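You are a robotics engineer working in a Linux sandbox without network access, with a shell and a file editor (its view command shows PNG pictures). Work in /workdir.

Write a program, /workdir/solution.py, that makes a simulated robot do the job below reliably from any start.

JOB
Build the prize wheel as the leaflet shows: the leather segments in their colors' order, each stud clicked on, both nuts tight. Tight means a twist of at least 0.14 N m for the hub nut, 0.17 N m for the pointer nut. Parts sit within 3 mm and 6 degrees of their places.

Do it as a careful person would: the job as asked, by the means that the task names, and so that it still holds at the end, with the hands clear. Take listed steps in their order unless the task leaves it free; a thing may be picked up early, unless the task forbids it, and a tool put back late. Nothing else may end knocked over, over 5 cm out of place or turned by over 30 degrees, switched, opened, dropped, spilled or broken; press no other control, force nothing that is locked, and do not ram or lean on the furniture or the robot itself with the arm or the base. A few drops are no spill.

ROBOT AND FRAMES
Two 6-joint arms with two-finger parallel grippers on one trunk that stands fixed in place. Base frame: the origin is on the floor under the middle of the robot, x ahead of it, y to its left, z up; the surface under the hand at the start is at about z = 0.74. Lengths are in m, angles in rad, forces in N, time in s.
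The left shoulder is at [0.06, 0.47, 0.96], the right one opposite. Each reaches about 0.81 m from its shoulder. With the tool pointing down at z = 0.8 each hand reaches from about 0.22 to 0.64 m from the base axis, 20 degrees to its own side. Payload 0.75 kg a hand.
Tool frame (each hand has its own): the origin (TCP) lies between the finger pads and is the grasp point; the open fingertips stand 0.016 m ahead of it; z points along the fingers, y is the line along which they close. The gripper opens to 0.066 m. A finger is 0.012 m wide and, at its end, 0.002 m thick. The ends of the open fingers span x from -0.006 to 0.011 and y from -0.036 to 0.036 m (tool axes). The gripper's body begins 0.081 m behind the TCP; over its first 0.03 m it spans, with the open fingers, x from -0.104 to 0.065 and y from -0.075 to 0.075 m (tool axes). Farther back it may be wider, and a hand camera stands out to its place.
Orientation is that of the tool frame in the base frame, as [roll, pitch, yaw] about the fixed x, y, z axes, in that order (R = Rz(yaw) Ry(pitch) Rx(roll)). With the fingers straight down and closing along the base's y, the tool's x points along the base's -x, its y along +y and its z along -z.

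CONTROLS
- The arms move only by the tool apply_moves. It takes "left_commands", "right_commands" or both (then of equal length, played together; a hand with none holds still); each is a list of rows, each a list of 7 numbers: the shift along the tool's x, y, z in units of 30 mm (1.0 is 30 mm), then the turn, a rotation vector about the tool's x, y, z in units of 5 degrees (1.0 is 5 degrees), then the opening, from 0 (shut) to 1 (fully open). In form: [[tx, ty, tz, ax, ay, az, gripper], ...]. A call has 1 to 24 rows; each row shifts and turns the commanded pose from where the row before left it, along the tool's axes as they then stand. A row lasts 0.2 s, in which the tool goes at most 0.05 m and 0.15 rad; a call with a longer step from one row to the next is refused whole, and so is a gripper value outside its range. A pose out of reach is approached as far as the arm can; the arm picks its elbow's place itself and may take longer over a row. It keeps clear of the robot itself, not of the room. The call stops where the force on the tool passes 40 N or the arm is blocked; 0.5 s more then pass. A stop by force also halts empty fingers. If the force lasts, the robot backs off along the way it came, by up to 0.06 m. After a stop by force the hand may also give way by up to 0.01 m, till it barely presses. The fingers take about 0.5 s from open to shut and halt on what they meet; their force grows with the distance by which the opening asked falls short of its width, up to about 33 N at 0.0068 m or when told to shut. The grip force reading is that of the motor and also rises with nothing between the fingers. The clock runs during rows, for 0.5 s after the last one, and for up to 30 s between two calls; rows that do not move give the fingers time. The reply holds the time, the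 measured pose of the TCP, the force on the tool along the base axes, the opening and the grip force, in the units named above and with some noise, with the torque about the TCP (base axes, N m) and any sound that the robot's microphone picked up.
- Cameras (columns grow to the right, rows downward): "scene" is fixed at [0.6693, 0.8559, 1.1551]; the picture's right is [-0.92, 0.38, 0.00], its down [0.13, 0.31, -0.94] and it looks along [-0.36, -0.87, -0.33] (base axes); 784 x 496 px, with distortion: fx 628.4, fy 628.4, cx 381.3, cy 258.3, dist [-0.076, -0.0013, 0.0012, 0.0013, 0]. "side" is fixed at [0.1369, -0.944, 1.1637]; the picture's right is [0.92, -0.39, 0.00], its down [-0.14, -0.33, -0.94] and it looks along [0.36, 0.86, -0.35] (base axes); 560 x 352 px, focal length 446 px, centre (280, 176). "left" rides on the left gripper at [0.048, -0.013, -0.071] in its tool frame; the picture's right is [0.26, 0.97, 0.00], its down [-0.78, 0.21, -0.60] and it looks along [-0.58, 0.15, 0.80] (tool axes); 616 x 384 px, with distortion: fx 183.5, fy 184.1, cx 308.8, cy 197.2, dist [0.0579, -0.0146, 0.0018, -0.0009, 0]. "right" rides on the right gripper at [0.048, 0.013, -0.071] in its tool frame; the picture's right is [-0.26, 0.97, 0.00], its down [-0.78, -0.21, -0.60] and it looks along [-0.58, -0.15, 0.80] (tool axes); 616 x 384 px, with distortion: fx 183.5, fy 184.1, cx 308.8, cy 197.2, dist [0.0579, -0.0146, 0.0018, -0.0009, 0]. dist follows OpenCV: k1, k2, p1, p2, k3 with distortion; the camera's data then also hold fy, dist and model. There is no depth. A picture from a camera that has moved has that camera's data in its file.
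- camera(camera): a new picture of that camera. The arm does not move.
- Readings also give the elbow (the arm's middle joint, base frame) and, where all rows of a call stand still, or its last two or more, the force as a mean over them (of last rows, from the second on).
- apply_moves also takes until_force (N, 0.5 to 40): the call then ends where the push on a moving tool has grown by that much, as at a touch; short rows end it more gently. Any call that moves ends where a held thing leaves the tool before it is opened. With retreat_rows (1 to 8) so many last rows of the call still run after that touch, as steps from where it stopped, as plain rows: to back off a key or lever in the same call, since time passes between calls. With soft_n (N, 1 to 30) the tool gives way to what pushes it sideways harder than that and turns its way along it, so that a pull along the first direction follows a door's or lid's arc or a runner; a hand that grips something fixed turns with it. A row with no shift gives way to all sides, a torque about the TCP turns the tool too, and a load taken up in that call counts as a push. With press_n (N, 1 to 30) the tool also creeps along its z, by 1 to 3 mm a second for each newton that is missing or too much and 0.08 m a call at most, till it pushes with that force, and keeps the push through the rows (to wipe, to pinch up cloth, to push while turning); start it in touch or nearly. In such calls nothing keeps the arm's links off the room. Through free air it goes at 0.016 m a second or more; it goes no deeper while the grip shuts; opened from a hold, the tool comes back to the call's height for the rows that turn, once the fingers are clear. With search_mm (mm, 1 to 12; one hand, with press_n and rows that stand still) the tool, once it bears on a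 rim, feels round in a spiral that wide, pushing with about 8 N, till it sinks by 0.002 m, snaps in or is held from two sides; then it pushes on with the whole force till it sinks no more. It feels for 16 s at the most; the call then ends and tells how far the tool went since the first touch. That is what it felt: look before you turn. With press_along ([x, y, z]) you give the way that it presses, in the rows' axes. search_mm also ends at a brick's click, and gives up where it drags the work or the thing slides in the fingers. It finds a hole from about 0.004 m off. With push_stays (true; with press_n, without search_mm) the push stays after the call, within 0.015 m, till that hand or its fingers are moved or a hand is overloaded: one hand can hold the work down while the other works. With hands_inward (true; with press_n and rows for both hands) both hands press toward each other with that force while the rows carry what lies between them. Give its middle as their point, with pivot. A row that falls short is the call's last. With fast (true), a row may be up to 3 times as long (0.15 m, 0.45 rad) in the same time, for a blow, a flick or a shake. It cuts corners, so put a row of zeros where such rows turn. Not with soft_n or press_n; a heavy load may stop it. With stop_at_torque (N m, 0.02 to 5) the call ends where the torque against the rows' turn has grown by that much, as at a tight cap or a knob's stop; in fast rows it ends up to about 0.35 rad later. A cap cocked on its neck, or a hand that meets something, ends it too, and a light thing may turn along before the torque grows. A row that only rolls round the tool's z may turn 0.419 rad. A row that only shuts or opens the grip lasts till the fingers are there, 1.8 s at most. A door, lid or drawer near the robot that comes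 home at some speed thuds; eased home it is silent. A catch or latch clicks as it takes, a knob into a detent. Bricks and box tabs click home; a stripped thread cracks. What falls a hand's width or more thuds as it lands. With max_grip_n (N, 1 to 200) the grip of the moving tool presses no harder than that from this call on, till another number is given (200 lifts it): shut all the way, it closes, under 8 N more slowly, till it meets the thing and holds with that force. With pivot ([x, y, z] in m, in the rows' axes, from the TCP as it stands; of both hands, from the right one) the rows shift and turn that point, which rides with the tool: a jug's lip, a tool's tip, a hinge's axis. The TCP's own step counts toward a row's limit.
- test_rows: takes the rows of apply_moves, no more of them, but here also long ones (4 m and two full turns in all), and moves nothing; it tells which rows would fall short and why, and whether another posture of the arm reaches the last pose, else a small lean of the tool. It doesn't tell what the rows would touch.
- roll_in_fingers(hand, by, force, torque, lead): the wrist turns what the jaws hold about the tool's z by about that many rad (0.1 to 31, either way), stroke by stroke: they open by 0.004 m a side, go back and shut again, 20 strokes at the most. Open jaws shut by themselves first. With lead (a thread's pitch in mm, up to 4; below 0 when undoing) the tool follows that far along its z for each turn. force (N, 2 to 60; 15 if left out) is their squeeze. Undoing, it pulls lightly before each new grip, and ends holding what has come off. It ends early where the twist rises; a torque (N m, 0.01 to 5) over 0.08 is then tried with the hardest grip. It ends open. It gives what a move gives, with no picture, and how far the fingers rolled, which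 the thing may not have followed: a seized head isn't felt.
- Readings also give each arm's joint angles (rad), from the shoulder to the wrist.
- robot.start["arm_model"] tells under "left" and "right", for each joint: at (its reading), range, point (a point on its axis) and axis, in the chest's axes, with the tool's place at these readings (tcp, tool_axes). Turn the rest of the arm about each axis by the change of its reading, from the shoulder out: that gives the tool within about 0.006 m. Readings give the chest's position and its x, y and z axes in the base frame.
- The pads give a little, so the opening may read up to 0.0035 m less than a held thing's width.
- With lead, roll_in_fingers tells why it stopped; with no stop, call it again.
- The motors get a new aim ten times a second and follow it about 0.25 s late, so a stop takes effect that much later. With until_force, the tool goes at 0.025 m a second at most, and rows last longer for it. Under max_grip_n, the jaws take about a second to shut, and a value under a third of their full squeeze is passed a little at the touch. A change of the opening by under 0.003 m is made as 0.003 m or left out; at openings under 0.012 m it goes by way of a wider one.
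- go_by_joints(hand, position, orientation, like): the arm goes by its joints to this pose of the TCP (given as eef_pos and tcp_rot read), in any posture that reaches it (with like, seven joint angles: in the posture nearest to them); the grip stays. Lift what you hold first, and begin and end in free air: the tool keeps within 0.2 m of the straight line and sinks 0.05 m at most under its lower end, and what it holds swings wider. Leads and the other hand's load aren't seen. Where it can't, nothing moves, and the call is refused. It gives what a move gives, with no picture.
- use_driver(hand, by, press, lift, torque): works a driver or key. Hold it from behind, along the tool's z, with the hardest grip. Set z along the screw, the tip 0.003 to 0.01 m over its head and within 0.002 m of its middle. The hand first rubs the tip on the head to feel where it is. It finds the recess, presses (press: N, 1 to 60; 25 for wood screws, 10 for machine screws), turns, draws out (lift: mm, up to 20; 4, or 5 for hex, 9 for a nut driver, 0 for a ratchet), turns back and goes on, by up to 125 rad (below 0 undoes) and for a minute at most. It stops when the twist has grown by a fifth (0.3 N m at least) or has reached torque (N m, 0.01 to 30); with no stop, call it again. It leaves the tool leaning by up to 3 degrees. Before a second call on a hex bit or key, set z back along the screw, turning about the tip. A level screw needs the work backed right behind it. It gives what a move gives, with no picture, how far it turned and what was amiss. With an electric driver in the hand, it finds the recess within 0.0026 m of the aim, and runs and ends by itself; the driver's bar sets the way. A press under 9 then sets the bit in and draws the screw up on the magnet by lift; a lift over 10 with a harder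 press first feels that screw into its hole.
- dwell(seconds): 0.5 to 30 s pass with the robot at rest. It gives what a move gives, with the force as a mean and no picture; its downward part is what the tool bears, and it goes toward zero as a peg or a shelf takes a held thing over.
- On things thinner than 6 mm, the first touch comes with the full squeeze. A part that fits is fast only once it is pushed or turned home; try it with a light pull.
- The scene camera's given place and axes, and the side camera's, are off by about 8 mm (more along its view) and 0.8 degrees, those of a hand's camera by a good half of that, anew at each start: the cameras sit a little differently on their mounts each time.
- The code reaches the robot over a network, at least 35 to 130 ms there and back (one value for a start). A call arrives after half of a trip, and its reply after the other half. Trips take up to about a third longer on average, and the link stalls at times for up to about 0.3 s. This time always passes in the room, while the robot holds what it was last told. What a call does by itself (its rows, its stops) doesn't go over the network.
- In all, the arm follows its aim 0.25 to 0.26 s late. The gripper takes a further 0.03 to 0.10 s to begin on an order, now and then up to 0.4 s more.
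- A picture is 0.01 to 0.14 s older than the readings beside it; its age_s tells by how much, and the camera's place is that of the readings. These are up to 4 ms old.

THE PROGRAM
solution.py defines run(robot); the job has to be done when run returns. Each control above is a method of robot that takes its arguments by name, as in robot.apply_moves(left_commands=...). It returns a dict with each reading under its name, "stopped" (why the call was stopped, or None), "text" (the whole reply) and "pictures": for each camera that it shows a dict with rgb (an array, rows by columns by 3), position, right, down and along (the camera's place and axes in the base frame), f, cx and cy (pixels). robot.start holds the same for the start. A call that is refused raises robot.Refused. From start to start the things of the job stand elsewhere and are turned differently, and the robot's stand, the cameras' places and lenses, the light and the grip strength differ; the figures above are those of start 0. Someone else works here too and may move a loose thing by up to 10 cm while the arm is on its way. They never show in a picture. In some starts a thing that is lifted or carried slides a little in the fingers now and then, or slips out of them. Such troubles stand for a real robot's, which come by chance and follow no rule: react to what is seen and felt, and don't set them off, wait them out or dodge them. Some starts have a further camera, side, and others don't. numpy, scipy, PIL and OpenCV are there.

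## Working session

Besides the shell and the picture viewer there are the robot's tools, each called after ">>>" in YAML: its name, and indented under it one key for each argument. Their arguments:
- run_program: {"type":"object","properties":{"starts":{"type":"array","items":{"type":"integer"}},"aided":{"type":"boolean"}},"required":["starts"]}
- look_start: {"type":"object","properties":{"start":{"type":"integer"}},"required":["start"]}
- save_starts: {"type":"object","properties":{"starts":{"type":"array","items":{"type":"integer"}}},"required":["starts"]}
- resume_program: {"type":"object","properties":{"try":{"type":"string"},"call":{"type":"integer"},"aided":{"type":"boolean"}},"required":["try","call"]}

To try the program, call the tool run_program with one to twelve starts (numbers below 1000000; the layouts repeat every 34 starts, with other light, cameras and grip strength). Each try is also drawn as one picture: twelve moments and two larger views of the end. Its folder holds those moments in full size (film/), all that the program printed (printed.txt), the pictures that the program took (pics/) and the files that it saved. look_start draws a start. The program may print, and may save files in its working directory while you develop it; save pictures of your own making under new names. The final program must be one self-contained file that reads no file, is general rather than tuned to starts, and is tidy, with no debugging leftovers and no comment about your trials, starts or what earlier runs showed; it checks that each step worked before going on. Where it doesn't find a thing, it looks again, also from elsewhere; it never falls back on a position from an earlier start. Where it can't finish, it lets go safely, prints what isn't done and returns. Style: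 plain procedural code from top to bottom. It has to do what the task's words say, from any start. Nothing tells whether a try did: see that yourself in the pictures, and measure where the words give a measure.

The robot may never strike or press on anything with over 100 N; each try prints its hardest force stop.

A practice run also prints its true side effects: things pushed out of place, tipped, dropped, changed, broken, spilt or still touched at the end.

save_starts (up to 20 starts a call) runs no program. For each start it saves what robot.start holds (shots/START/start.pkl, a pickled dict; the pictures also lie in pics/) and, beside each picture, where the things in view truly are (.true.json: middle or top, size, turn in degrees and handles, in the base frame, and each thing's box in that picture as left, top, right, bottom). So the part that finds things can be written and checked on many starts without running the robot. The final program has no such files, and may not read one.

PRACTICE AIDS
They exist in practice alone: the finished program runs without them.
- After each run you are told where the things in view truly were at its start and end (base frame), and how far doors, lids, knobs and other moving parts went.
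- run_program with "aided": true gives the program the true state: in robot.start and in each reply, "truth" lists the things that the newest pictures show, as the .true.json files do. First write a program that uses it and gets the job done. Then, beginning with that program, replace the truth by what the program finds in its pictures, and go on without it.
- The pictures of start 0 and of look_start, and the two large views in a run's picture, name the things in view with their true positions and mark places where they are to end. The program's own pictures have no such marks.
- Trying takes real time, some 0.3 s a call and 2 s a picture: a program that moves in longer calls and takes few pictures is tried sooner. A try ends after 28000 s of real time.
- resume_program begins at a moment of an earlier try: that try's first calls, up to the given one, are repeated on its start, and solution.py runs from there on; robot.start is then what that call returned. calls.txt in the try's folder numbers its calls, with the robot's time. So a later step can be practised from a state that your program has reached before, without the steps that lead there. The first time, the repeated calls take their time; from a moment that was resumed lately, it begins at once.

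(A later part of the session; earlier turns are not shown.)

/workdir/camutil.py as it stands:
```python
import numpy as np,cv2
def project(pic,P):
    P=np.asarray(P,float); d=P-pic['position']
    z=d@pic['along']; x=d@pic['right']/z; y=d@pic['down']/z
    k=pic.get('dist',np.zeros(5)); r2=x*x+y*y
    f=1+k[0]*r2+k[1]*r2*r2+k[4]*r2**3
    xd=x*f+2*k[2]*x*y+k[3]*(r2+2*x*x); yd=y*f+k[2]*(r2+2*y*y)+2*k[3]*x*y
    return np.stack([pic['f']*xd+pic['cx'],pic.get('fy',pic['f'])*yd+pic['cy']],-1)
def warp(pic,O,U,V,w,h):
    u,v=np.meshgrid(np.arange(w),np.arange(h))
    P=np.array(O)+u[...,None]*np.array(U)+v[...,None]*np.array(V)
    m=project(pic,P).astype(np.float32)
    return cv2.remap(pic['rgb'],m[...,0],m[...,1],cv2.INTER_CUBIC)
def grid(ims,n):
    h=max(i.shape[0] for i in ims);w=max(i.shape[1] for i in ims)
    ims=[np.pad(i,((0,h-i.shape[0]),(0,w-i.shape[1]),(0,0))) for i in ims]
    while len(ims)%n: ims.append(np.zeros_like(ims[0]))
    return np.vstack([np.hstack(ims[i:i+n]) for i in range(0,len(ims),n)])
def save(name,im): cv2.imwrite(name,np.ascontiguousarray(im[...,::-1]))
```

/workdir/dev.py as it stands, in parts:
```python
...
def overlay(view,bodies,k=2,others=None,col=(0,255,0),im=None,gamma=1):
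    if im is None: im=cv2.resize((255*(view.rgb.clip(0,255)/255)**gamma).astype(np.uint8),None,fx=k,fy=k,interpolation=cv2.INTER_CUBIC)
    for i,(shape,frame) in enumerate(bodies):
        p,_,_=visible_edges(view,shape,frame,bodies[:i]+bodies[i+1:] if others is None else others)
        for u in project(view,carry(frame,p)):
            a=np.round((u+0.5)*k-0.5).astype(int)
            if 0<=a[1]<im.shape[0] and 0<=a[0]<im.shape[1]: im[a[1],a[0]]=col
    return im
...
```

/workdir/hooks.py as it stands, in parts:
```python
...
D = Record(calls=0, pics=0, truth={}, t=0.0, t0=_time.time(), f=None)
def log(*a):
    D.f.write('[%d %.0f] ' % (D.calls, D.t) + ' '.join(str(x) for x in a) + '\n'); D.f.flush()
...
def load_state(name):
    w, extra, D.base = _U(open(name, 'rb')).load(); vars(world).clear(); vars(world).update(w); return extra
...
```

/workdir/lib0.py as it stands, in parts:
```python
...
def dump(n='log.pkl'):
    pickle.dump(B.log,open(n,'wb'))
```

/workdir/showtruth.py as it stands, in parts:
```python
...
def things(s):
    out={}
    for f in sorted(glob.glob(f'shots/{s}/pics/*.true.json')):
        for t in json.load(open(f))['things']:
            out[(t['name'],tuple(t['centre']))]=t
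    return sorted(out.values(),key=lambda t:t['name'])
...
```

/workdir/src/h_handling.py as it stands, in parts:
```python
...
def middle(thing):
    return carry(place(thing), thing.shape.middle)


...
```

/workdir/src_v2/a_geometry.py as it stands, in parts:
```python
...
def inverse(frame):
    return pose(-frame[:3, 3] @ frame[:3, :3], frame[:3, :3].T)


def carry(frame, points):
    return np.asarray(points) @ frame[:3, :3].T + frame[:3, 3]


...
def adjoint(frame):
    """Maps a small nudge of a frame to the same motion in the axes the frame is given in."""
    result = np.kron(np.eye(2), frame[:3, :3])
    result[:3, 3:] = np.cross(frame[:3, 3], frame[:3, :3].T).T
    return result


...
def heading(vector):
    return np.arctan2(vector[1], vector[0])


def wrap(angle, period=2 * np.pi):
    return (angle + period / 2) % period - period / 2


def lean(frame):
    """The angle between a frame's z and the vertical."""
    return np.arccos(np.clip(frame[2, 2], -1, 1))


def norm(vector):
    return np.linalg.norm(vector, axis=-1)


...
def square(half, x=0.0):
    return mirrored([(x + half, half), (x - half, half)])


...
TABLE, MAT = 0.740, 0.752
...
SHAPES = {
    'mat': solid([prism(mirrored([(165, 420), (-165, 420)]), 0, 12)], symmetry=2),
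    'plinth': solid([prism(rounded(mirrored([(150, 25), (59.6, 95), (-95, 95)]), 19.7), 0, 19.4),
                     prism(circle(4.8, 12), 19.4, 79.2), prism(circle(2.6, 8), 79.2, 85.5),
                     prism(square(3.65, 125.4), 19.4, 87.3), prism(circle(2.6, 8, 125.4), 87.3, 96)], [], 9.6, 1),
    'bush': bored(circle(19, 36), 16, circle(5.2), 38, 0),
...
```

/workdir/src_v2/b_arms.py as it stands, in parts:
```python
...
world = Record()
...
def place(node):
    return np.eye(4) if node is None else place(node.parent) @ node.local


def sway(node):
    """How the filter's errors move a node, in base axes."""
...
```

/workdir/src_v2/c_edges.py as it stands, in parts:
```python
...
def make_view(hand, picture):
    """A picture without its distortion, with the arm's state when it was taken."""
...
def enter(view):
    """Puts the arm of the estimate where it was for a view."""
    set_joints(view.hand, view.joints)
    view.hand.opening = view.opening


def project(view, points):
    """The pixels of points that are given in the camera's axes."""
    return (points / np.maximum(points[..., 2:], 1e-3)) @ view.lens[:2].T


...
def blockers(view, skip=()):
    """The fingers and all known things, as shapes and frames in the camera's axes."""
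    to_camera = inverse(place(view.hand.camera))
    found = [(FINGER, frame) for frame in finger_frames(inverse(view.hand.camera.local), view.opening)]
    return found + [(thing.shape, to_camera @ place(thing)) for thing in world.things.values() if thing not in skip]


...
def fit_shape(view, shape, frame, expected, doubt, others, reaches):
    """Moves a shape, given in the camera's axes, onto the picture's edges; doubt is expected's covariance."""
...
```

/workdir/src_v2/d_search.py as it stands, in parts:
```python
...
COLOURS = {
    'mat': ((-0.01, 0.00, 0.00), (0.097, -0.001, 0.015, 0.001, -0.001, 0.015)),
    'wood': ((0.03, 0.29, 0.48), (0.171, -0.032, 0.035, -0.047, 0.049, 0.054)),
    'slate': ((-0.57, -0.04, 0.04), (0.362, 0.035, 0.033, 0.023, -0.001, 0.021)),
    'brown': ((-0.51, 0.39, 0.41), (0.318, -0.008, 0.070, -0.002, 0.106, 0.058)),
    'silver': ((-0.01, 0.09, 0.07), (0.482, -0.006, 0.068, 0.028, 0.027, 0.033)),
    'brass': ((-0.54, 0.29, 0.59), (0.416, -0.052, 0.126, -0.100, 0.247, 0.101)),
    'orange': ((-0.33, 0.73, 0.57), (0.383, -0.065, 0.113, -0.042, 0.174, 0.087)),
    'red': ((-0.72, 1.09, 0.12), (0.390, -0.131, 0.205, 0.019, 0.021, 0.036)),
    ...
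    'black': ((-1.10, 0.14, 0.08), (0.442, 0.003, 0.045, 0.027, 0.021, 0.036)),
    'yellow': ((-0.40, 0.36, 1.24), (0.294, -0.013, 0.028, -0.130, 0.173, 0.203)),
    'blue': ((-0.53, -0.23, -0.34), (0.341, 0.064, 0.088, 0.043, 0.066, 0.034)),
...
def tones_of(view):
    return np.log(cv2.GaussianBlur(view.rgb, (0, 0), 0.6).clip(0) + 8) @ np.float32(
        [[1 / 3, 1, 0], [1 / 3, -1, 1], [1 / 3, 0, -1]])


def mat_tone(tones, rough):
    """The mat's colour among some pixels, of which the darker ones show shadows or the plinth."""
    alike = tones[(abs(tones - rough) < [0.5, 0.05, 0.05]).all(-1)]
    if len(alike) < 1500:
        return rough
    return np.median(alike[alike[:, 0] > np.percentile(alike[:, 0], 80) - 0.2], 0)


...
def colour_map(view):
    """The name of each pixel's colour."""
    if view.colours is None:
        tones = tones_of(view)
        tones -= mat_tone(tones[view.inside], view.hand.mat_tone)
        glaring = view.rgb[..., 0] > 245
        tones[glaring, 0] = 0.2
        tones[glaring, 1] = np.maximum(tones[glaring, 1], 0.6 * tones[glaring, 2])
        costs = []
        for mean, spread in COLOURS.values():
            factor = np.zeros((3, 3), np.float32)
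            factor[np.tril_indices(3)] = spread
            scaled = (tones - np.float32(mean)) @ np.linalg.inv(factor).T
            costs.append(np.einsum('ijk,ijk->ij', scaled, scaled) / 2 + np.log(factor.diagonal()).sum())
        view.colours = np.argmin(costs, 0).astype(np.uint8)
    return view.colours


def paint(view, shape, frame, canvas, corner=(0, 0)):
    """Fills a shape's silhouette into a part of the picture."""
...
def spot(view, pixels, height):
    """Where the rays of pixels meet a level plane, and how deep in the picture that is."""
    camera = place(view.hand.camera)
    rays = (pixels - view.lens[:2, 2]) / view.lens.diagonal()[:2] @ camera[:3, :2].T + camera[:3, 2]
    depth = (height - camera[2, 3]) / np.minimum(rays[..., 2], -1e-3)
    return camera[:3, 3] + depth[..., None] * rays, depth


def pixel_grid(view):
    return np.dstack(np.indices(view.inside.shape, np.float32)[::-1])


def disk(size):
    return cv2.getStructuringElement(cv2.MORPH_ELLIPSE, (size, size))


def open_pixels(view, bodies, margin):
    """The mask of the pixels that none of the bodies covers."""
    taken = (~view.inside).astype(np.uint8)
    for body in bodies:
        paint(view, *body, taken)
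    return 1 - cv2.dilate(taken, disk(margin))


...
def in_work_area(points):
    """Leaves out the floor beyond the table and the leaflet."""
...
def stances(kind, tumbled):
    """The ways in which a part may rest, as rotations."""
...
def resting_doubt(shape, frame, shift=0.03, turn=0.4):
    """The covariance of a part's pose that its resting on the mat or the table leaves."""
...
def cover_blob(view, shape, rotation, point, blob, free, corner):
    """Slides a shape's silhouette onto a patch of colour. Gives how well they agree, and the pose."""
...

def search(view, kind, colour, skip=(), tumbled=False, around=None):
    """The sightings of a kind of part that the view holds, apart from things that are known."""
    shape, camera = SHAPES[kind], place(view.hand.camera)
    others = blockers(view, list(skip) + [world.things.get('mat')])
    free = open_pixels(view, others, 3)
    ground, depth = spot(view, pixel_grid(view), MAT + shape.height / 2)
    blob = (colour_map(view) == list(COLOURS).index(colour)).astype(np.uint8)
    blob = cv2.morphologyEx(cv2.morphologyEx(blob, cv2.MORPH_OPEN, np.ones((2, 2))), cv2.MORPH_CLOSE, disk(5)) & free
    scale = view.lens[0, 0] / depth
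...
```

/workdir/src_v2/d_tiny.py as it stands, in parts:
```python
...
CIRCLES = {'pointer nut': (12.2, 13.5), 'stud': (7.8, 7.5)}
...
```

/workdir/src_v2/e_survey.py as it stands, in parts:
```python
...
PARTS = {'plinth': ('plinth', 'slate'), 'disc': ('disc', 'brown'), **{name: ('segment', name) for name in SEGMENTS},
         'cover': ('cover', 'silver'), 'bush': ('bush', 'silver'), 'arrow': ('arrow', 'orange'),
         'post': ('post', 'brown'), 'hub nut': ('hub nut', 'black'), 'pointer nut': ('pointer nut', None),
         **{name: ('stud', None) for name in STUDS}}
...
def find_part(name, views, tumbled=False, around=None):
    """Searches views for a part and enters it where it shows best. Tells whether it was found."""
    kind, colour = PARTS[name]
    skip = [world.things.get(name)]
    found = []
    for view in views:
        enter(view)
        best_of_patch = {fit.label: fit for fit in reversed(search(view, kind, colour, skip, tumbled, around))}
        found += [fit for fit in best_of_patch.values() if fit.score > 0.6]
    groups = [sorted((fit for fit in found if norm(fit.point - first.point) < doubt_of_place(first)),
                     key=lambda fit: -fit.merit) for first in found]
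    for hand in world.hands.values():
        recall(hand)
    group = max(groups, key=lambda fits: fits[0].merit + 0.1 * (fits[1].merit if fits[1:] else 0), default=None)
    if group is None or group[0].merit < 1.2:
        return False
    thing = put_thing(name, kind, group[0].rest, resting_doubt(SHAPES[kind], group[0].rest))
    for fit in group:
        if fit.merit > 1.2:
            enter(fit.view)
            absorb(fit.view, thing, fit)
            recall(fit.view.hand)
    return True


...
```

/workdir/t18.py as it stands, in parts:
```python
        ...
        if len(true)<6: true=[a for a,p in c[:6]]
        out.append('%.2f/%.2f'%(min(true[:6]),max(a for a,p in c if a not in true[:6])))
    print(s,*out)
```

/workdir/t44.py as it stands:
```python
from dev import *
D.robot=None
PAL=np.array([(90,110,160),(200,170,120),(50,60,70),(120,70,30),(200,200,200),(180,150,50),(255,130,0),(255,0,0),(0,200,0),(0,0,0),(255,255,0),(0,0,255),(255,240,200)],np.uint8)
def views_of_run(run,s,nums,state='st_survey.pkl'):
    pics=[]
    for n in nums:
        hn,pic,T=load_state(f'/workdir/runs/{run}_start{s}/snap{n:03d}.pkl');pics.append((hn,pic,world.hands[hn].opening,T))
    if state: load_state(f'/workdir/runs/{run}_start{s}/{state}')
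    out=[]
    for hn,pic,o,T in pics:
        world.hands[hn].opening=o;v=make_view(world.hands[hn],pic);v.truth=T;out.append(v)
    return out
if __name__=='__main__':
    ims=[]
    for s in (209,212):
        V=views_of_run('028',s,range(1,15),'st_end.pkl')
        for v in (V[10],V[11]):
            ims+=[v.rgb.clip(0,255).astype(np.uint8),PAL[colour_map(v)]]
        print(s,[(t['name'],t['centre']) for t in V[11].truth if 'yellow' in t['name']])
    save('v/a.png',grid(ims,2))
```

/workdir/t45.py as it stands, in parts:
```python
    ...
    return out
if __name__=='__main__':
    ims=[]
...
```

View /workdir/v/a.png

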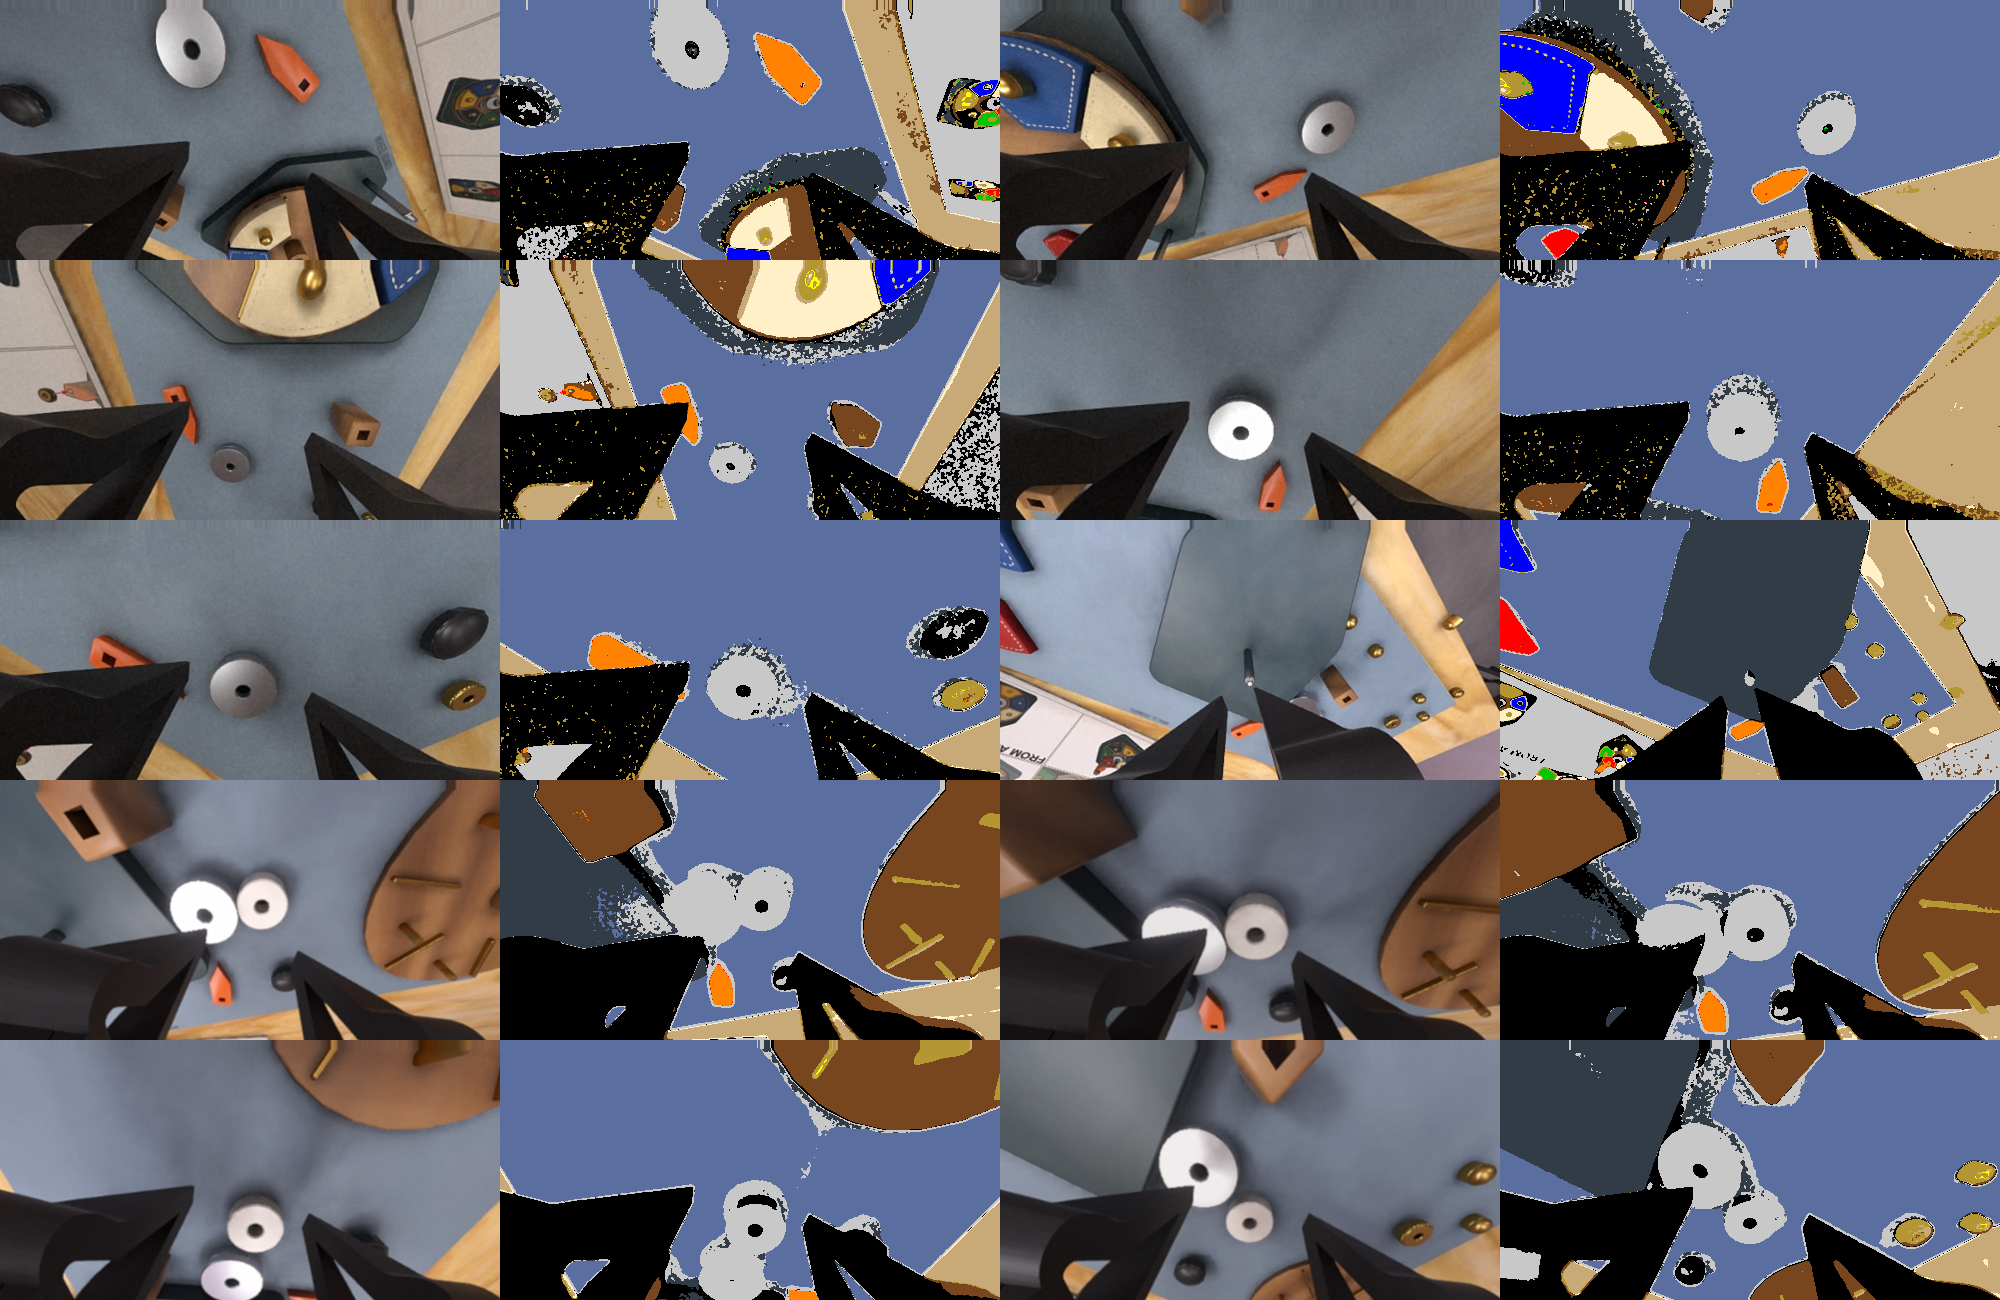

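```bash
cd /workdir; cat colours3.py | head -60; cat > t46.py <<'E'
# collect a benchmark: pictures with loose large parts whose pose is known
from dev import *
D.robot=None
rng=np.random.default_rng(0)
B=[];S={}
for d in sorted(glob.glob('runs/028_start*')+glob.glob('runs/029_start*')):
    files=sorted(glob.glob(d+'/snap*.pkl'))
    state=d+'/st_survey.pkl' if os.path.exists(d+'/st_survey.pkl') else d+'/st_end.pkl'
    pick=list(range(14))+sorted(rng.choice(np.arange(14,len(files)),min(25,len(files)-14),replace=False)) if len(files)>14 else range(14)
    for i in pick:
        hn,pic,T=load_state(files[i]);o=world.hands[hn].opening
        if i<14: load_state(state)
        h=world.hands[hn];h.opening=o;v=make_view(h,pic);enter(v)
        tones=tones_of(v);tones-=mat_tone(tones[v.inside],h.mat_tone)
        glare=v.rgb[...,0]>245
        C=inverse(place(h.camera));good=[]
        for n,t in world.things.items():
            if t.kind in CIRCLES or t.kind=='mat' or t.parent in world.hands.values(): continue
            m=[x for x in T if n.split()[0] in x['name'].split() and norm(middle(t)-x['centre'])<0.02+0.02*(n=='plinth')]
            if n!='hub nut' and not m: continue
            if not t.sure and not t.mounted: continue
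            F=C@place(t)
            fit=fit_shape(v,t.shape,F,F,np.diag(np.square([0.002]*3+[0.02]*3)),blockers(v,[t]),(4,3,2,1.5))
            if not fit or fit.score<0.55 or fit.shown<0.5: continue
            if norm(carry(fit.frame,t.shape.middle))>0.42: continue
            mask=paint(v,t.shape,fit.frame,np.zeros(v.inside.shape,np.uint8))
            mask=cv2.erode(mask,disk(5))&open_pixels(v,blockers(v,[t,world.things['mat']]+([world.things['plinth'],world.things['disc']] if t.mounted else [])),5)
            idx=np.nonzero(mask)
            if len(idx[0])<40: continue
            k=rng.choice(len(idx[0]),40)
            S.setdefault(PARTS[n][1]+':'+t.kind,[]).append((d[-3:],np.c_[tones[idx][k],v.rgb[idx][k]]))
            if not t.mounted and norm((middle(t)-place(h.camera)[:3,3]))<1.7*(place(h.camera)[2,3]-MAT): good.append((n,fit.score,fit.shown))
        B.append((files[i],state if i<14 else None,good))
    print(d,len(B),flush=True)
pickle.dump((B,S),open('bench.pkl','wb'))
E
time python3 t46.py | tail -3
```

```text
from dev import *
out=pickle.load(open('colours.pkl','rb'));F={}
def feat(c,ref):
    l=np.log((c.clip(0)+8)/(ref+8));return np.c_[l.mean(1),l[:,0]-l[:,1],l[:,1]-l[:,2]]
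for s,h,d in out:
    ref=np.median(d['mat'],0)
    for n,c in d.items(): F.setdefault({'post':'brown','disc':'brown','bush':'silver','cover':'silver','stud':'brass','arrow':'orange','plinth':'slate'}.get(n,n),[]).append(feat(c,ref))
C={}
for n,f in F.items():
    a=np.vstack(f);k=np.ones(len(a),bool)
    for i in range(5):
        m=a[k].mean(0);c=np.cov(a[k].T);d=((a-m)@np.linalg.inv(c)*(a-m)).sum(1);k=d<np.percentile(d,96)
    c=c*1.2+np.diag([.06,.012,.012])**2;L=np.linalg.cholesky(c);C[n]=(m,L)
    print(f"    '{n}': (({m[0]:.2f}, {m[1]:.2f}, {m[2]:.2f}), ({', '.join('%.3f'%x for x in L[np.tril_indices(3)])})),")
for n,f in F.items():
    a=np.vstack(f);sc=np.array([np.square(np.linalg.solve(L,(a-m).T)).sum(0)/2+np.log(np.diag(L)).sum() for m,L in C.values()]);b=np.bincount(sc.argmin(0),minlength=len(C))/len(a)
    print(n,{k:round(float(x),2) for k,x in zip(C,b) if x>0.01})
runs/029_start257 692
runs/029_start264 731
runs/029_start269 770
real	1m25.430s
user	1m23.910s
sys	0m1.309s
```

```bash
cd /workdir; cat > t47.py <<'E'
from dev import *
B,S=pickle.load(open('bench.pkl','rb'))
def classify(a,C):
    t=a[:,:3].copy();g=a[:,3]>245;t[g,0]=0.2;t[g,1]=np.maximum(t[g,1],0.6*t[g,2])
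    costs=[]
    for m,sp in C.values():
        L=np.zeros((3,3));L[np.tril_indices(3)]=sp;costs.append(np.square((t-m)@np.linalg.inv(L).T).sum(1)/2+np.log(L.diagonal()).sum())
    return np.argmin(costs,0)
def report(C):
  for k,L in sorted(S.items()):
    a=np.vstack([x[1] for x in L]);b=np.bincount(classify(a,C),minlength=len(C))/len(a)
    own=list(C).index(k.split(':')[0])
    per={}
    for s,x in L: per.setdefault(s,[]).append((classify(x,C)==own).mean())
    print(k,len(L),{n:round(float(x),2) for n,x in zip(C,b) if x>0.015},'worst',sorted((round(float(np.mean(v)),2),s) for s,v in per.items())[:3], 'glare %.2f'%(a[:,3]>245).mean())
    if __name__=='__main__': print('    mean',a[:,:3].mean(0),'sd',a[:,:3].std(0),'p2',np.percentile(a[:,:3],2,0),'p98',np.percentile(a[:,:3],98,0))
if __name__=='__main__': report(COLOURS)
E
python3 t47.py
```

```text
black:hub nut 175 {'silver': 0.19, 'black': 0.81} worst [(0.62, '264'), (0.73, '206'), (0.77, '215')] glare 0.00
    mean [-0.913  0.102  0.046] sd [0.306 0.041 0.03 ] p2 [-1.519  0.003 -0.025] p98 [-0.311  0.179  0.091]
black:segment 150 {'black': 0.97} worst [(0.87, '204'), (0.93, '211'), (0.94, '256')] glare 0.00
    mean [-1.004  0.138  0.1  ] sd [0.333 0.037 0.091] p2 [-1.909  0.087  0.026] p98 [-0.282  0.221  0.231]
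blue:segment 239 {'brass': 0.02, 'blue': 0.97} worst [(0.89, '211'), (0.94, '254'), (0.95, '206')] glare 0.00
    mean [-0.569 -0.222 -0.337] sd [0.311 0.115 0.102] p2 [-1.519 -0.403 -0.442] p98 [-0.113  0.039 -0.084]
brown:disc 144 {'wood': 0.02, 'brown': 0.94, 'brass': 0.03} worst [(0.91, '211'), (0.92, '207'), (0.92, '214')] glare 0.00
    mean [-0.351  0.387  0.415] sd [0.242 0.065 0.126] p2 [-1.048  0.277  0.239] p98 [0.023 0.532 0.781]
brown:post 196 {'brown': 0.94, 'black': 0.05} worst [(0.9, '264'), (0.92, '208'), (0.92, '256')] glare 0.00
    mean [-0.672  0.374  0.368] sd [0.377 0.071 0.109] p2 [-1.526  0.196  0.115] p98 [0.013 0.521 0.574]
cream:segment 177 {'brown': 0.02, 'brass': 0.03, 'cream': 0.93} worst [(0.85, '211'), (0.88, '209'), (0.91, '205')] glare 0.20
    mean [0.173 0.179 0.287] sd [0.292 0.069 0.052] p2 [-0.764  0.049  0.21 ] p98 [0.451 0.318 0.386]
green:segment 187 {'green': 0.99} worst [(0.95, '210'), (0.95, '213'), (0.96, '211')] glare 0.00
    mean [-0.631 -0.378  0.46 ] sd [0.304 0.122 0.071] p2 [-1.569 -0.569  0.306] p98 [-0.19  -0.105  0.578]
orange:arrow 218 {'orange': 0.99} worst [(0.96, '204'), (0.96, '212'), (0.99, '206')] glare 0.14
    mean [-0.331  0.752  0.598] sd [0.318 0.115 0.176] p2 [-1.133  0.506  0.283] p98 [0.104 0.972 0.942]
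red:segment 188 {'red': 0.98} worst [(0.88, '212'), (0.94, '208'), (0.94, '213')] glare 0.00
    mean [-0.712  1.101  0.134] sd [0.347 0.192 0.061] p2 [-1.729  0.625  0.029] p98 [-0.209  1.418  0.236]
silver:bush 125 {'silver': 0.89, 'black': 0.11} worst [(0.79, '213'), (0.8, '269'), (0.82, '257')] glare 0.24
    mean [0.26  0.09  0.111] sd [0.356 0.03  0.021] p2 [-0.637  0.013  0.057] p98 [0.561 0.14  0.158]
silver:cover 249 {'slate': 0.02, 'silver': 0.92, 'black': 0.04} worst [(0.81, '204'), (0.82, '269'), (0.84, '253')] glare 0.09
    mean [-0.026  0.1    0.061] sd [0.431 0.068 0.074] p2 [-1.007 -0.014 -0.022] p98 [0.621 0.234 0.156]
slate:plinth 181 {'slate': 0.95, 'black': 0.03} worst [(0.89, '254'), (0.89, '269'), (0.92, '251')] glare 0.00
    mean [-0.502 -0.017  0.053] sd [0.303 0.05  0.025] p2 [-1.482 -0.109 -0.01 ] p98 [-0.119  0.07   0.085]
yellow:segment 105 {'brass': 0.06, 'yellow': 0.93} worst [(0.23, '212'), (0.89, '206'), (0.92, '213')] glare 0.03
    mean [-0.363  0.353  1.223] sd [0.294 0.039 0.243] p2 [-1.214  0.279  0.692] p98 [0.001 0.438 1.674]
```

```bash
cd /workdir; cat > t48.py <<'E'
from dev import *
import time
from multiprocessing import Pool
B,S=pickle.load(open('bench.pkl','rb'))
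def one(b):
    f,state,good=b;D.robot=None
    hn,pic,T=load_state(f);o=world.hands[hn].opening
    if state: load_state(state)
    h=world.hands[hn];h.opening=o;v=make_view(h,pic);enter(v);out=[]
    for n,sc,sh in good:
        t=world.things[n];t0=time.time()
        if n=='plinth' and len([x for x in world.things.values() if x.mounted]): continue
        F=search(v,*PARTS[n],[t],n in('bush','post','hub nut') and not state)
        hit=[x for x in F if norm(x.point-middle(t))<0.008+0.01*(n in('plinth','disc')) and x.score>0.6 and lean(place(h.camera)@x.frame)<0.3 and (t.shape.symmetry!=1 or abs(wrap(heading((place(h.camera)@x.frame)[:3,0])-heading(place(t)[:3,0])))<0.2)]
        bad=[x for x in F if x not in hit and x.score>0.6]
        out.append((f,n,max([x.merit for x in hit],default=0),max([x.merit for x in bad],default=0),sc,sh,time.time()-t0))
    return out
if __name__=='__main__':
    step=int(sys.argv[1]) if sys.argv[1:] else 3
    R=sum(Pool(2).map(one,[b for b in B if b[2]][::step]),[])
    pickle.dump(R,open('benchres.pkl','wb'))
    for n in PARTS:
        r=[x for x in R if x[1]==n]
        if r: print('%-8s n=%d found %.2f wrong-wins %d false>1.2 %d time %.2f'%(n,len(r),np.mean([x[2]>1.2 for x in r]),sum(x[3]>max(x[2],1.2) for x in r),sum(x[3]>1.2 for x in r),np.mean([x[6] for x in r])))
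E
time python3 t48.py 2
```

```text
plinth   n=75 found 0.52 wrong-wins 4 false>1.2 12 time 0.42
disc     n=48 found 0.67 wrong-wins 0 false>1.2 0 time 0.38
blue     n=71 found 0.94 wrong-wins 0 false>1.2 10 time 0.29
cream    n=36 found 0.86 wrong-wins 1 false>1.2 2 time 0.25
red      n=65 found 0.97 wrong-wins 0 false>1.2 6 time 0.24
green    n=65 found 0.95 wrong-wins 1 false>1.2 11 time 0.19
black    n=52 found 0.96 wrong-wins 1 false>1.2 3 time 0.20
yellow   n=29 found 0.97 wrong-wins 0 false>1.2 4 time 0.20
cover    n=102 found 0.78 wrong-wins 0 false>1.2 0 time 0.14
bush     n=59 found 0.90 wrong-wins 0 false>1.2 1 time 0.11
arrow    n=71 found 0.99 wrong-wins 0 false>1.2 4 time 0.20
post     n=92 found 0.90 wrong-wins 1 false>1.2 6 time 0.23
hub nut  n=76 found 0.46 wrong-wins 6 false>1.2 7 time 0.16
real	1m40.074s
user	3m4.108s
sys	0m10.383s
```

```bash
cd /workdir; cat > t49.py <<'E'
from t44 import *
B,S=pickle.load(open('bench.pkl','rb'));R=pickle.load(open('benchres.pkl','rb'));st={b[0]:b[1] for b in B}
ims=[]
for name in sys.argv[1:]:
  for f,n,hit,bad,sc,sh,_ in [r for r in R if r[1]==name and (r[2]<1.2 or r[3]>r[2])][:24 if len(sys.argv)==2 else 12]:
    hn,pic,T=load_state(f);o=world.hands[hn].opening
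    if st[f]: load_state(st[f])
    h=world.hands[hn];h.opening=o;v=make_view(h,pic);enter(v);t=world.things[n]
    F=search(v,*PARTS[n],[t],n in('bush','post','hub nut') and not st[f])
    C=inverse(place(h.camera));u=project(v,carry(C,middle(t))).round().astype(int);k=2;half=55
    a=overlay(v,[(t.shape,x.frame) for x in F[:1]],k);b=cv2.resize(PAL[colour_map(v)],None,fx=k,fy=k,interpolation=0)
    cr=[np.pad(im,((half*k,)*2,(half*k,)*2,(0,0)))[max(u[1],0)*k:(u[1]+2*half)*k,max(u[0],0)*k:(u[0]+2*half)*k].copy() for im in (a,b)]
    cv2.putText(cr[0],'%.2f %.2f | %s'%(sc,sh,' '.join('%.2f/%.2f'%(x.score,x.overlap) for x in F[:1])),(2,12),0,0.42,(255,255,0))
    ims+=cr
save('v/a.png',grid(ims,8))
E
python3 t49.py cover "hub nut"
```

```text
(no output)
```

View /workdir/v/a.png

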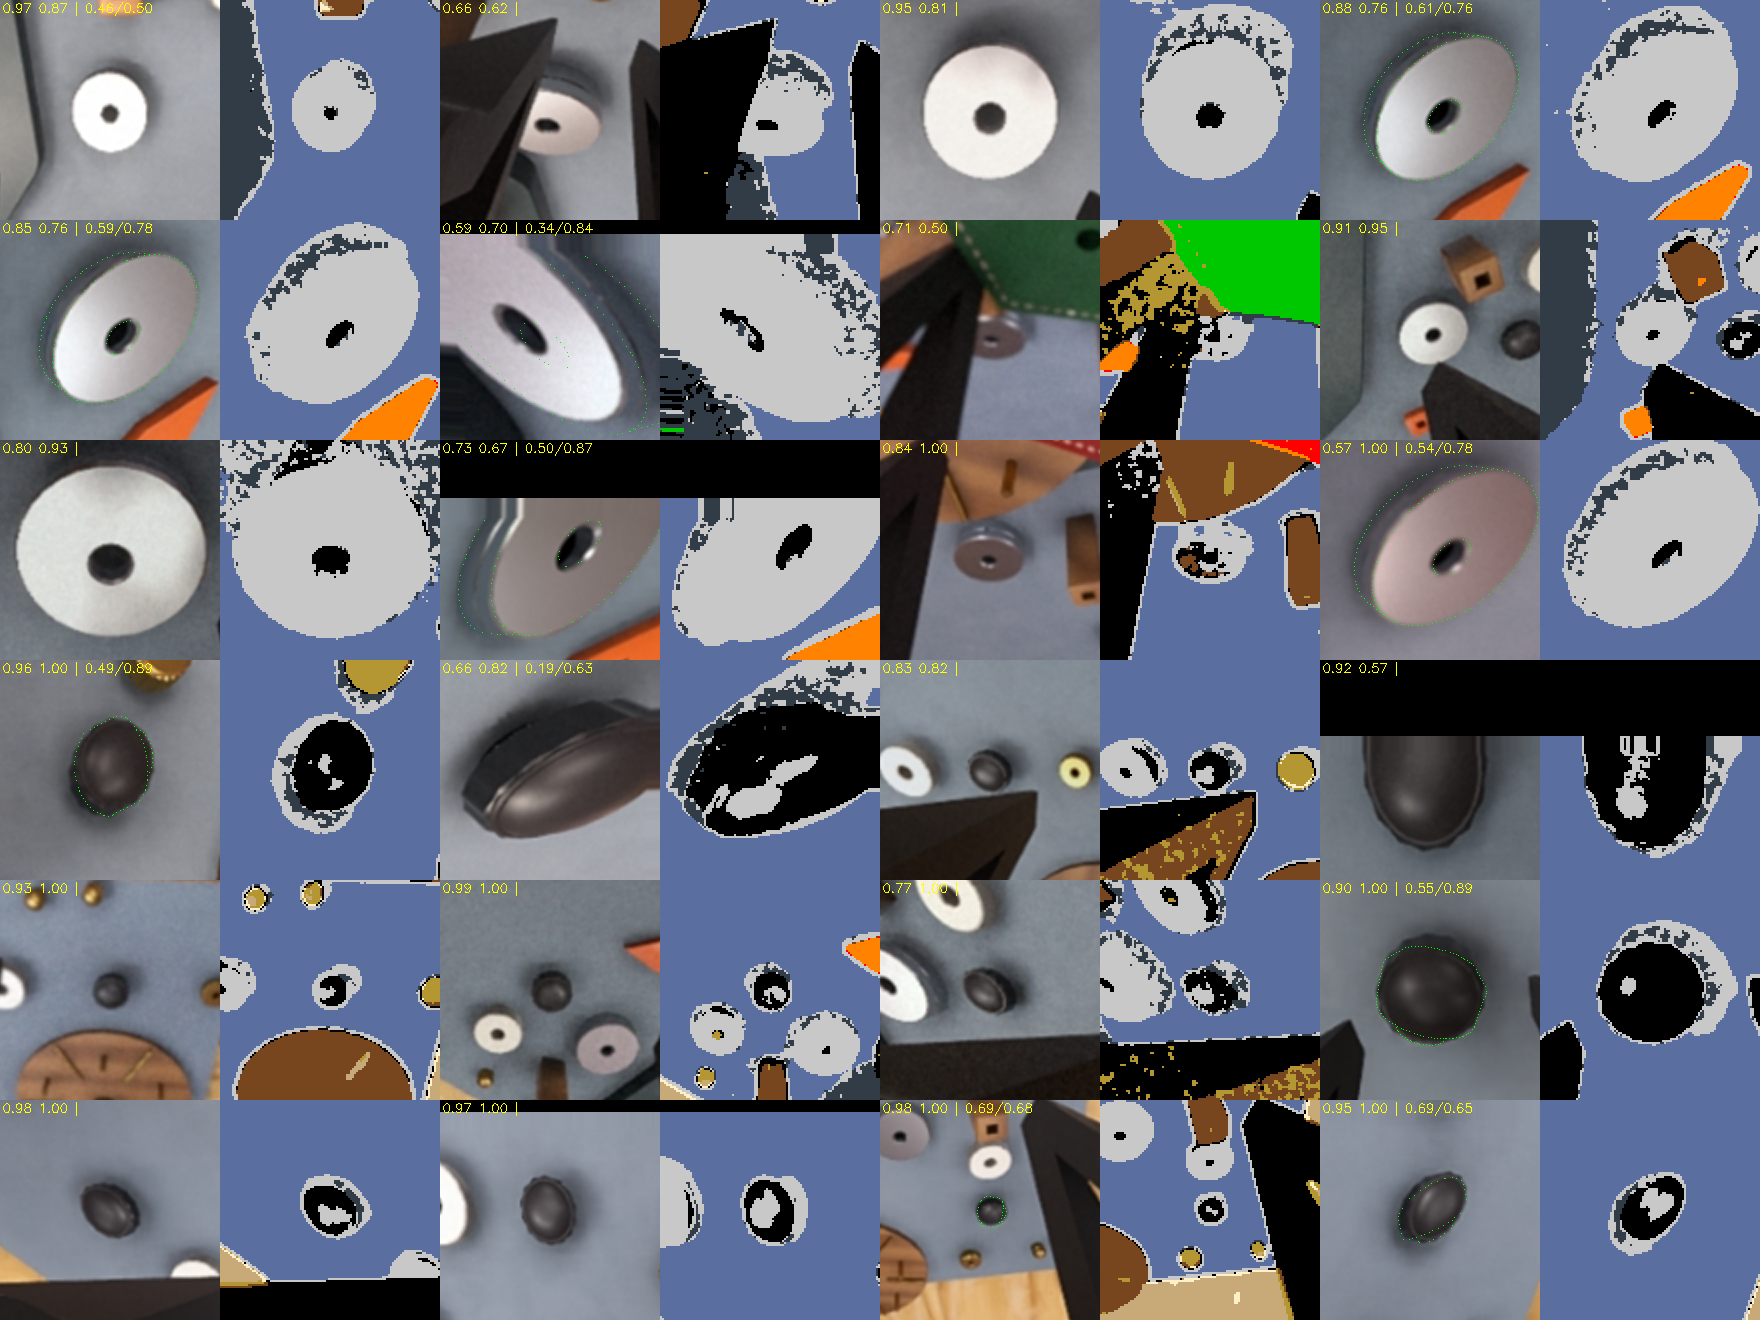

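```bash
cd /workdir; cp -r src src_v3; python3 - <<'E'
p='src/d_search.py';s=open(p).read()
a=s.index('def search(')
s=s[:a]+'''def patch_of(view, colour, scale, radius):
    """The mask of a colour, with the holes filled that a bore or a gleam leaves in a part of that radius."""
    blob = (colour_map(view) == list(COLOURS).index(colour)).astype(np.uint8)
    blob = cv2.morphologyEx(cv2.morphologyEx(blob, cv2.MORPH_OPEN, np.ones((2, 2))), cv2.MORPH_CLOSE, disk(5))
    holes = cv2.connectedComponents(1 - blob, connectivity=4)[1]
    return blob | (np.bincount(holes.ravel(), scale.ravel() ** -2.0)[holes] < 0.6 * radius ** 2)


def search(view, kind, colour, skip=(), tumbled=False, around=None):
    """The sightings of a kind of part that the view holds, apart from things that are known."""
    shape, camera = SHAPES[kind], place(view.hand.camera)
    others = blockers(view, list(skip) + [world.things.get('mat')])
    free = open_pixels(view, others, 3)
    ground, depth = spot(view, pixel_grid(view), MAT + shape.height / 2)
    scale, girth = view.lens[0, 0] / depth, np.ptp(shape.points, axis=0)[:2].min()
    blob = patch_of(view, colour, scale, shape.radius) & free
    thickness = cv2.distanceTransform(blob, cv2.DIST_L2, 5) / scale
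    cores = in_work_area(ground) & (norm(ground - camera[:3, 3]) < 1.7 * (camera[2, 3] - MAT))
    cores &= (thickness == cv2.dilate(thickness, disk(7))) & (thickness < 1.5 * shape.radius)
    if around is not None:
        cores &= norm(ground[..., :2] - around[0][:2]) < around[1]
    found = []
    for _ in range(8):
        row, column = np.unravel_index((thickness * cores).argmax(), cores.shape)
        if not cores[row, column] or thickness[row, column] < 0.25 * girth:
            break
        cores &= norm(ground - ground[row, column]) > shape.radius
        span = int(3 * shape.radius * scale[row, column])
        corner = np.maximum([column - span, row - span], 0)
        window = np.s_[corner[1]:row + span, corner[0]:column + span]
        covers = [cover_blob(view, shape, rotation, ground[row, column], blob[window], free[window], corner)
                  for rotation in stances(kind, tumbled)]
        covers = [(overlap - 0.2 * (lean(frame) > 0.1), frame) for overlap, frame in covers if overlap > 0.45]
        reaches = [r for r in (12, 9, 6, 4) if r < 0.3 * shape.radius * scale[row, column]] + [3, 2, 2, 1.5]
        fits = []
        for overlap, frame in sorted(covers, key=lambda cover: -cover[0])[:4]:
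            start, rows = inverse(camera) @ frame, adjoint(inverse(frame)) @ sway(view.hand.camera)
            doubt = resting_doubt(shape, frame) + rows @ world.covariance @ rows.T
            fit = fit_shape(view, shape, start, start, doubt, others, reaches)
            if fit and fit.shown > 0.4 and fit.score > 0.5:
                fit.view, fit.rest, fit.point = view, frame, carry(camera @ fit.frame, shape.middle)
                fit.merit = fit.score + 0.5 * overlap + 0.2 * fit.shown
                fits.append(fit)
        found += sorted(fits, key=lambda fit: -fit.merit)[:1]
    return found
'''
s=s.replace("    'yellow': ((-0.40, 0.36, 1.24), (0.294, -0.013, 0.028, -0.130, 0.173, 0.203)),","    'yellow': ((-0.33, 0.35, 1.15), (0.310, -0.015, 0.034, -0.170, 0.130, 0.210)),")
s=s.replace("    'brass': ((-0.54, 0.29, 0.59), (0.416, -0.052, 0.126, -0.100, 0.247, 0.101)),\n","")
open(p,'w').write(s)
E
sed -i 's/,(180,150,50)//' t44.py; sed -i 's/ and x.score>0.6//' t48.py; sed -i 's/x.score,x.overlap/x.score,x.merit/; s/for x in F\[:1\]/for x in sorted(F,key=lambda x:-x.merit)[:1]/g' t49.py; python3 t47.py | grep -v mean; sed -i 's/1\.2/TH/g; s/^import time/import time;TH=1.15/' t48.py; python3 t48.py 2
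```

```text
black:hub nut 175 {'silver': 0.19, 'black': 0.81} worst [(0.62, '264'), (0.73, '206'), (0.77, '215')] glare 0.00
black:segment 150 {'black': 0.97} worst [(0.87, '204'), (0.93, '211'), (0.94, '256')] glare 0.00
blue:segment 239 {'blue': 0.98} worst [(0.92, '211'), (0.95, '254'), (0.96, '206')] glare 0.00
brown:disc 144 {'wood': 0.03, 'brown': 0.96} worst [(0.92, '211'), (0.94, '204'), (0.94, '207')] glare 0.00
brown:post 196 {'brown': 0.94, 'black': 0.05} worst [(0.9, '264'), (0.92, '256'), (0.93, '204')] glare 0.00
cream:segment 177 {'brown': 0.03, 'cream': 0.95} worst [(0.85, '211'), (0.91, '209'), (0.92, '206')] glare 0.20
green:segment 187 {'green': 0.99} worst [(0.95, '210'), (0.96, '211'), (0.96, '213')] glare 0.00
orange:arrow 218 {'orange': 0.99} worst [(0.96, '204'), (0.96, '212'), (0.99, '206')] glare 0.14
red:segment 188 {'red': 0.98} worst [(0.88, '212'), (0.94, '208'), (0.94, '213')] glare 0.00
silver:bush 125 {'silver': 0.89, 'black': 0.11} worst [(0.8, '269'), (0.81, '213'), (0.82, '257')] glare 0.24
silver:cover 249 {'slate': 0.02, 'silver': 0.92, 'black': 0.04} worst [(0.81, '204'), (0.82, '269'), (0.84, '253')] glare 0.09
slate:plinth 181 {'slate': 0.95, 'black': 0.03} worst [(0.89, '254'), (0.89, '269'), (0.92, '251')] glare 0.00
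yellow:segment 105 {'orange': 0.02, 'yellow': 0.96} worst [(0.23, '212'), (0.91, '206'), (0.96, '213')] glare 0.03
plinth   n=75 found 0.72 wrong-wins 8 false>TH 8 time 0.50
disc     n=48 found 0.96 wrong-wins 0 false>TH 0 time 0.50
blue     n=71 found 0.97 wrong-wins 0 false>TH 0 time 0.29
cream    n=36 found 0.97 wrong-wins 0 false>TH 0 time 0.28
red      n=65 found 0.95 wrong-wins 0 false>TH 0 time 0.25
green    n=65 found 0.98 wrong-wins 1 false>TH 1 time 0.23
black    n=52 found 0.96 wrong-wins 1 false>TH 1 time 0.23
yellow   n=29 found 0.93 wrong-wins 1 false>TH 1 time 0.22
cover    n=102 found 0.93 wrong-wins 0 false>TH 0 time 0.15
bush     n=59 found 0.98 wrong-wins 0 false>TH 0 time 0.12
arrow    n=71 found 0.99 wrong-wins 0 false>TH 0 time 0.23
post     n=92 found 0.92 wrong-wins 2 false>TH 3 time 0.28
hub nut  n=76 found 0.83 wrong-wins 0 false>TH 0 time 0.15
```

```bash
cd /workdir; cat > t50.py <<'E'
from t44 import *
for s,spots in ((209,[(10,(305,30)),(11,(380,118))]),(212,[(11,(318,107))])):
    V=views_of_run('028',s,range(1,15),'st_end.pkl')
    for i,(u,w) in spots:
        v=V[i];t=tones_of(v);m=mat_tone(t[v.inside],v.hand.mat_tone);t-=m
        print(s,v.rgb[w-3:w+3,u-3:u+3].mean((0,1)),t[w-3:w+3,u-3:u+3].mean((0,1)),m,list(COLOURS)[colour_map(v)[w,u]])
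B,S=pickle.load(open('bench.pkl','rb'))
per={}
for s,x in S['yellow:segment']: per.setdefault(s,[]).append(x)
for s,x in per.items(): print(s,np.median(np.vstack(x),0))
E
python3 t50.py
```

```text
209 [172.136 126.791  39.474] [-0.666  0.358  1.109] [ 5.187 -0.06  -0.08 ] yellow
209 [219.915 178.482  56.581] [-0.484  0.285  1.188] [ 5.362 -0.062 -0.079] yellow
212 [254.336 193.484  57.733] [-0.232  0.283  1.161] [ 5.253 -0.019 -0.041] orange
204 [ -0.347   0.351   1.359 206.881 148.653  33.791]
205 [ -0.302   0.348   1.214 200.934 150.982  41.644]
206 [ -0.22    0.356   1.212 179.041 128.85   35.937]
207 [ -0.295   0.352   1.307 194.206 149.105  39.64 ]
208 [ -0.3     0.356   1.263 185.18  134.284  33.704]
210 [ -0.29    0.358   1.298 189.408 137.703  34.843]
211 [ -0.276   0.348   1.225 190.186 135.696  37.059]
212 [ -0.276   0.314   1.213 253.901 185.327  50.939]
213 [ -0.208   0.341   1.19  212.516 158.015  45.242]
214 [ -0.221   0.35    1.277 201.42  146.835  36.616]
215 [ -0.377   0.36    1.322 208.927 154.181  39.054]
247 [ -0.325   0.364   1.218 202.218 145.496  41.111]
251 [ -0.211   0.356   1.201 177.75  130.606  35.468]
253 [ -0.297   0.354   1.187 186.095 132.729  38.648]
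254 [ -0.285   0.364   1.252 198.104 146.442  38.721]
256 [ -0.355   0.347   1.273 212.982 150.99   38.731]
257 [ -0.273   0.351   1.302 192.824 145.718  35.161]
264 [ -0.341   0.359   1.332 177.679 133.708  30.91 ]
269 [ -0.234   0.361   1.174 178.324 129.779  37.537]
```

```bash
cd /workdir; python3 - <<'E'
p='src/d_search.py';s=open(p).read()
s=s.replace("((-0.33, 0.35, 1.15), (0.310, -0.015, 0.034, -0.170, 0.130, 0.210))","((-0.38, 0.35, 1.22), (0.294, -0.013, 0.045, -0.130, 0.110, 0.220))")
a=s.index("        glaring = view.rgb");b=s.index("        view.colours = np.argmin")
s=s[:a]+'''        glaring, unclipped = view.rgb[..., 0] > 245, tones.copy()
        unclipped[glaring, 0] = 0.2
        unclipped[glaring, 1] = np.maximum(tones[glaring, 1], 0.6 * tones[glaring, 2])
        costs = []
        for mean, spread in COLOURS.values():
            factor = np.zeros((3, 3), np.float32)
            factor[np.tril_indices(3)] = spread
            scaled = (np.array([tones, unclipped]) - np.float32(mean)) @ np.linalg.inv(factor).T
            costs.append(np.einsum('hijk,hijk->hij', scaled, scaled).min(0) / 2 + np.log(factor.diagonal()).sum())
'''+s[b:]
open(p,'w').write(s)
p='src/e_survey.py';s=open(p).read()
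s=s.replace('''        best_of_patch = {fit.label: fit for fit in reversed(search(view, kind, colour, skip, tumbled, around))}
        found += [fit for fit in best_of_patch.values() if fit.score > 0.6]
''','''        found += search(view, kind, colour, skip, tumbled, around)
''').replace("group[0].merit < 1.2","group[0].merit < 1.15").replace("if fit.merit > 1.2:","if fit.merit > max(1.15, group[0].merit - 0.3):")
open(p,'w').write(s)
E
python3 t50.py | head -3; python3 t48.py 2; python3 t49.py plinth post yellow green
```

```text
209 [172.136 126.791  39.474] [-0.666  0.358  1.109] [ 5.187 -0.06  -0.08 ] yellow
209 [219.915 178.482  56.581] [-0.484  0.285  1.188] [ 5.362 -0.062 -0.079] yellow
212 [254.336 193.484  57.733] [-0.232  0.283  1.161] [ 5.253 -0.019 -0.041] yellow
plinth   n=75 found 0.72 wrong-wins 8 false>TH 8 time 0.49
disc     n=48 found 0.96 wrong-wins 0 false>TH 0 time 0.46
blue     n=71 found 0.97 wrong-wins 0 false>TH 0 time 0.26
cream    n=36 found 0.97 wrong-wins 0 false>TH 0 time 0.24
red      n=65 found 0.95 wrong-wins 0 false>TH 0 time 0.23
green    n=65 found 0.98 wrong-wins 1 false>TH 1 time 0.18
black    n=52 found 0.96 wrong-wins 1 false>TH 1 time 0.19
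yellow   n=29 found 1.00 wrong-wins 0 false>TH 0 time 0.18
cover    n=102 found 0.93 wrong-wins 0 false>TH 0 time 0.15
bush     n=59 found 0.98 wrong-wins 0 false>TH 0 time 0.11
arrow    n=71 found 0.99 wrong-wins 0 false>TH 0 time 0.20
post     n=92 found 0.92 wrong-wins 2 false>TH 3 time 0.23
hub nut  n=76 found 0.83 wrong-wins 0 false>TH 0 time 0.14
```

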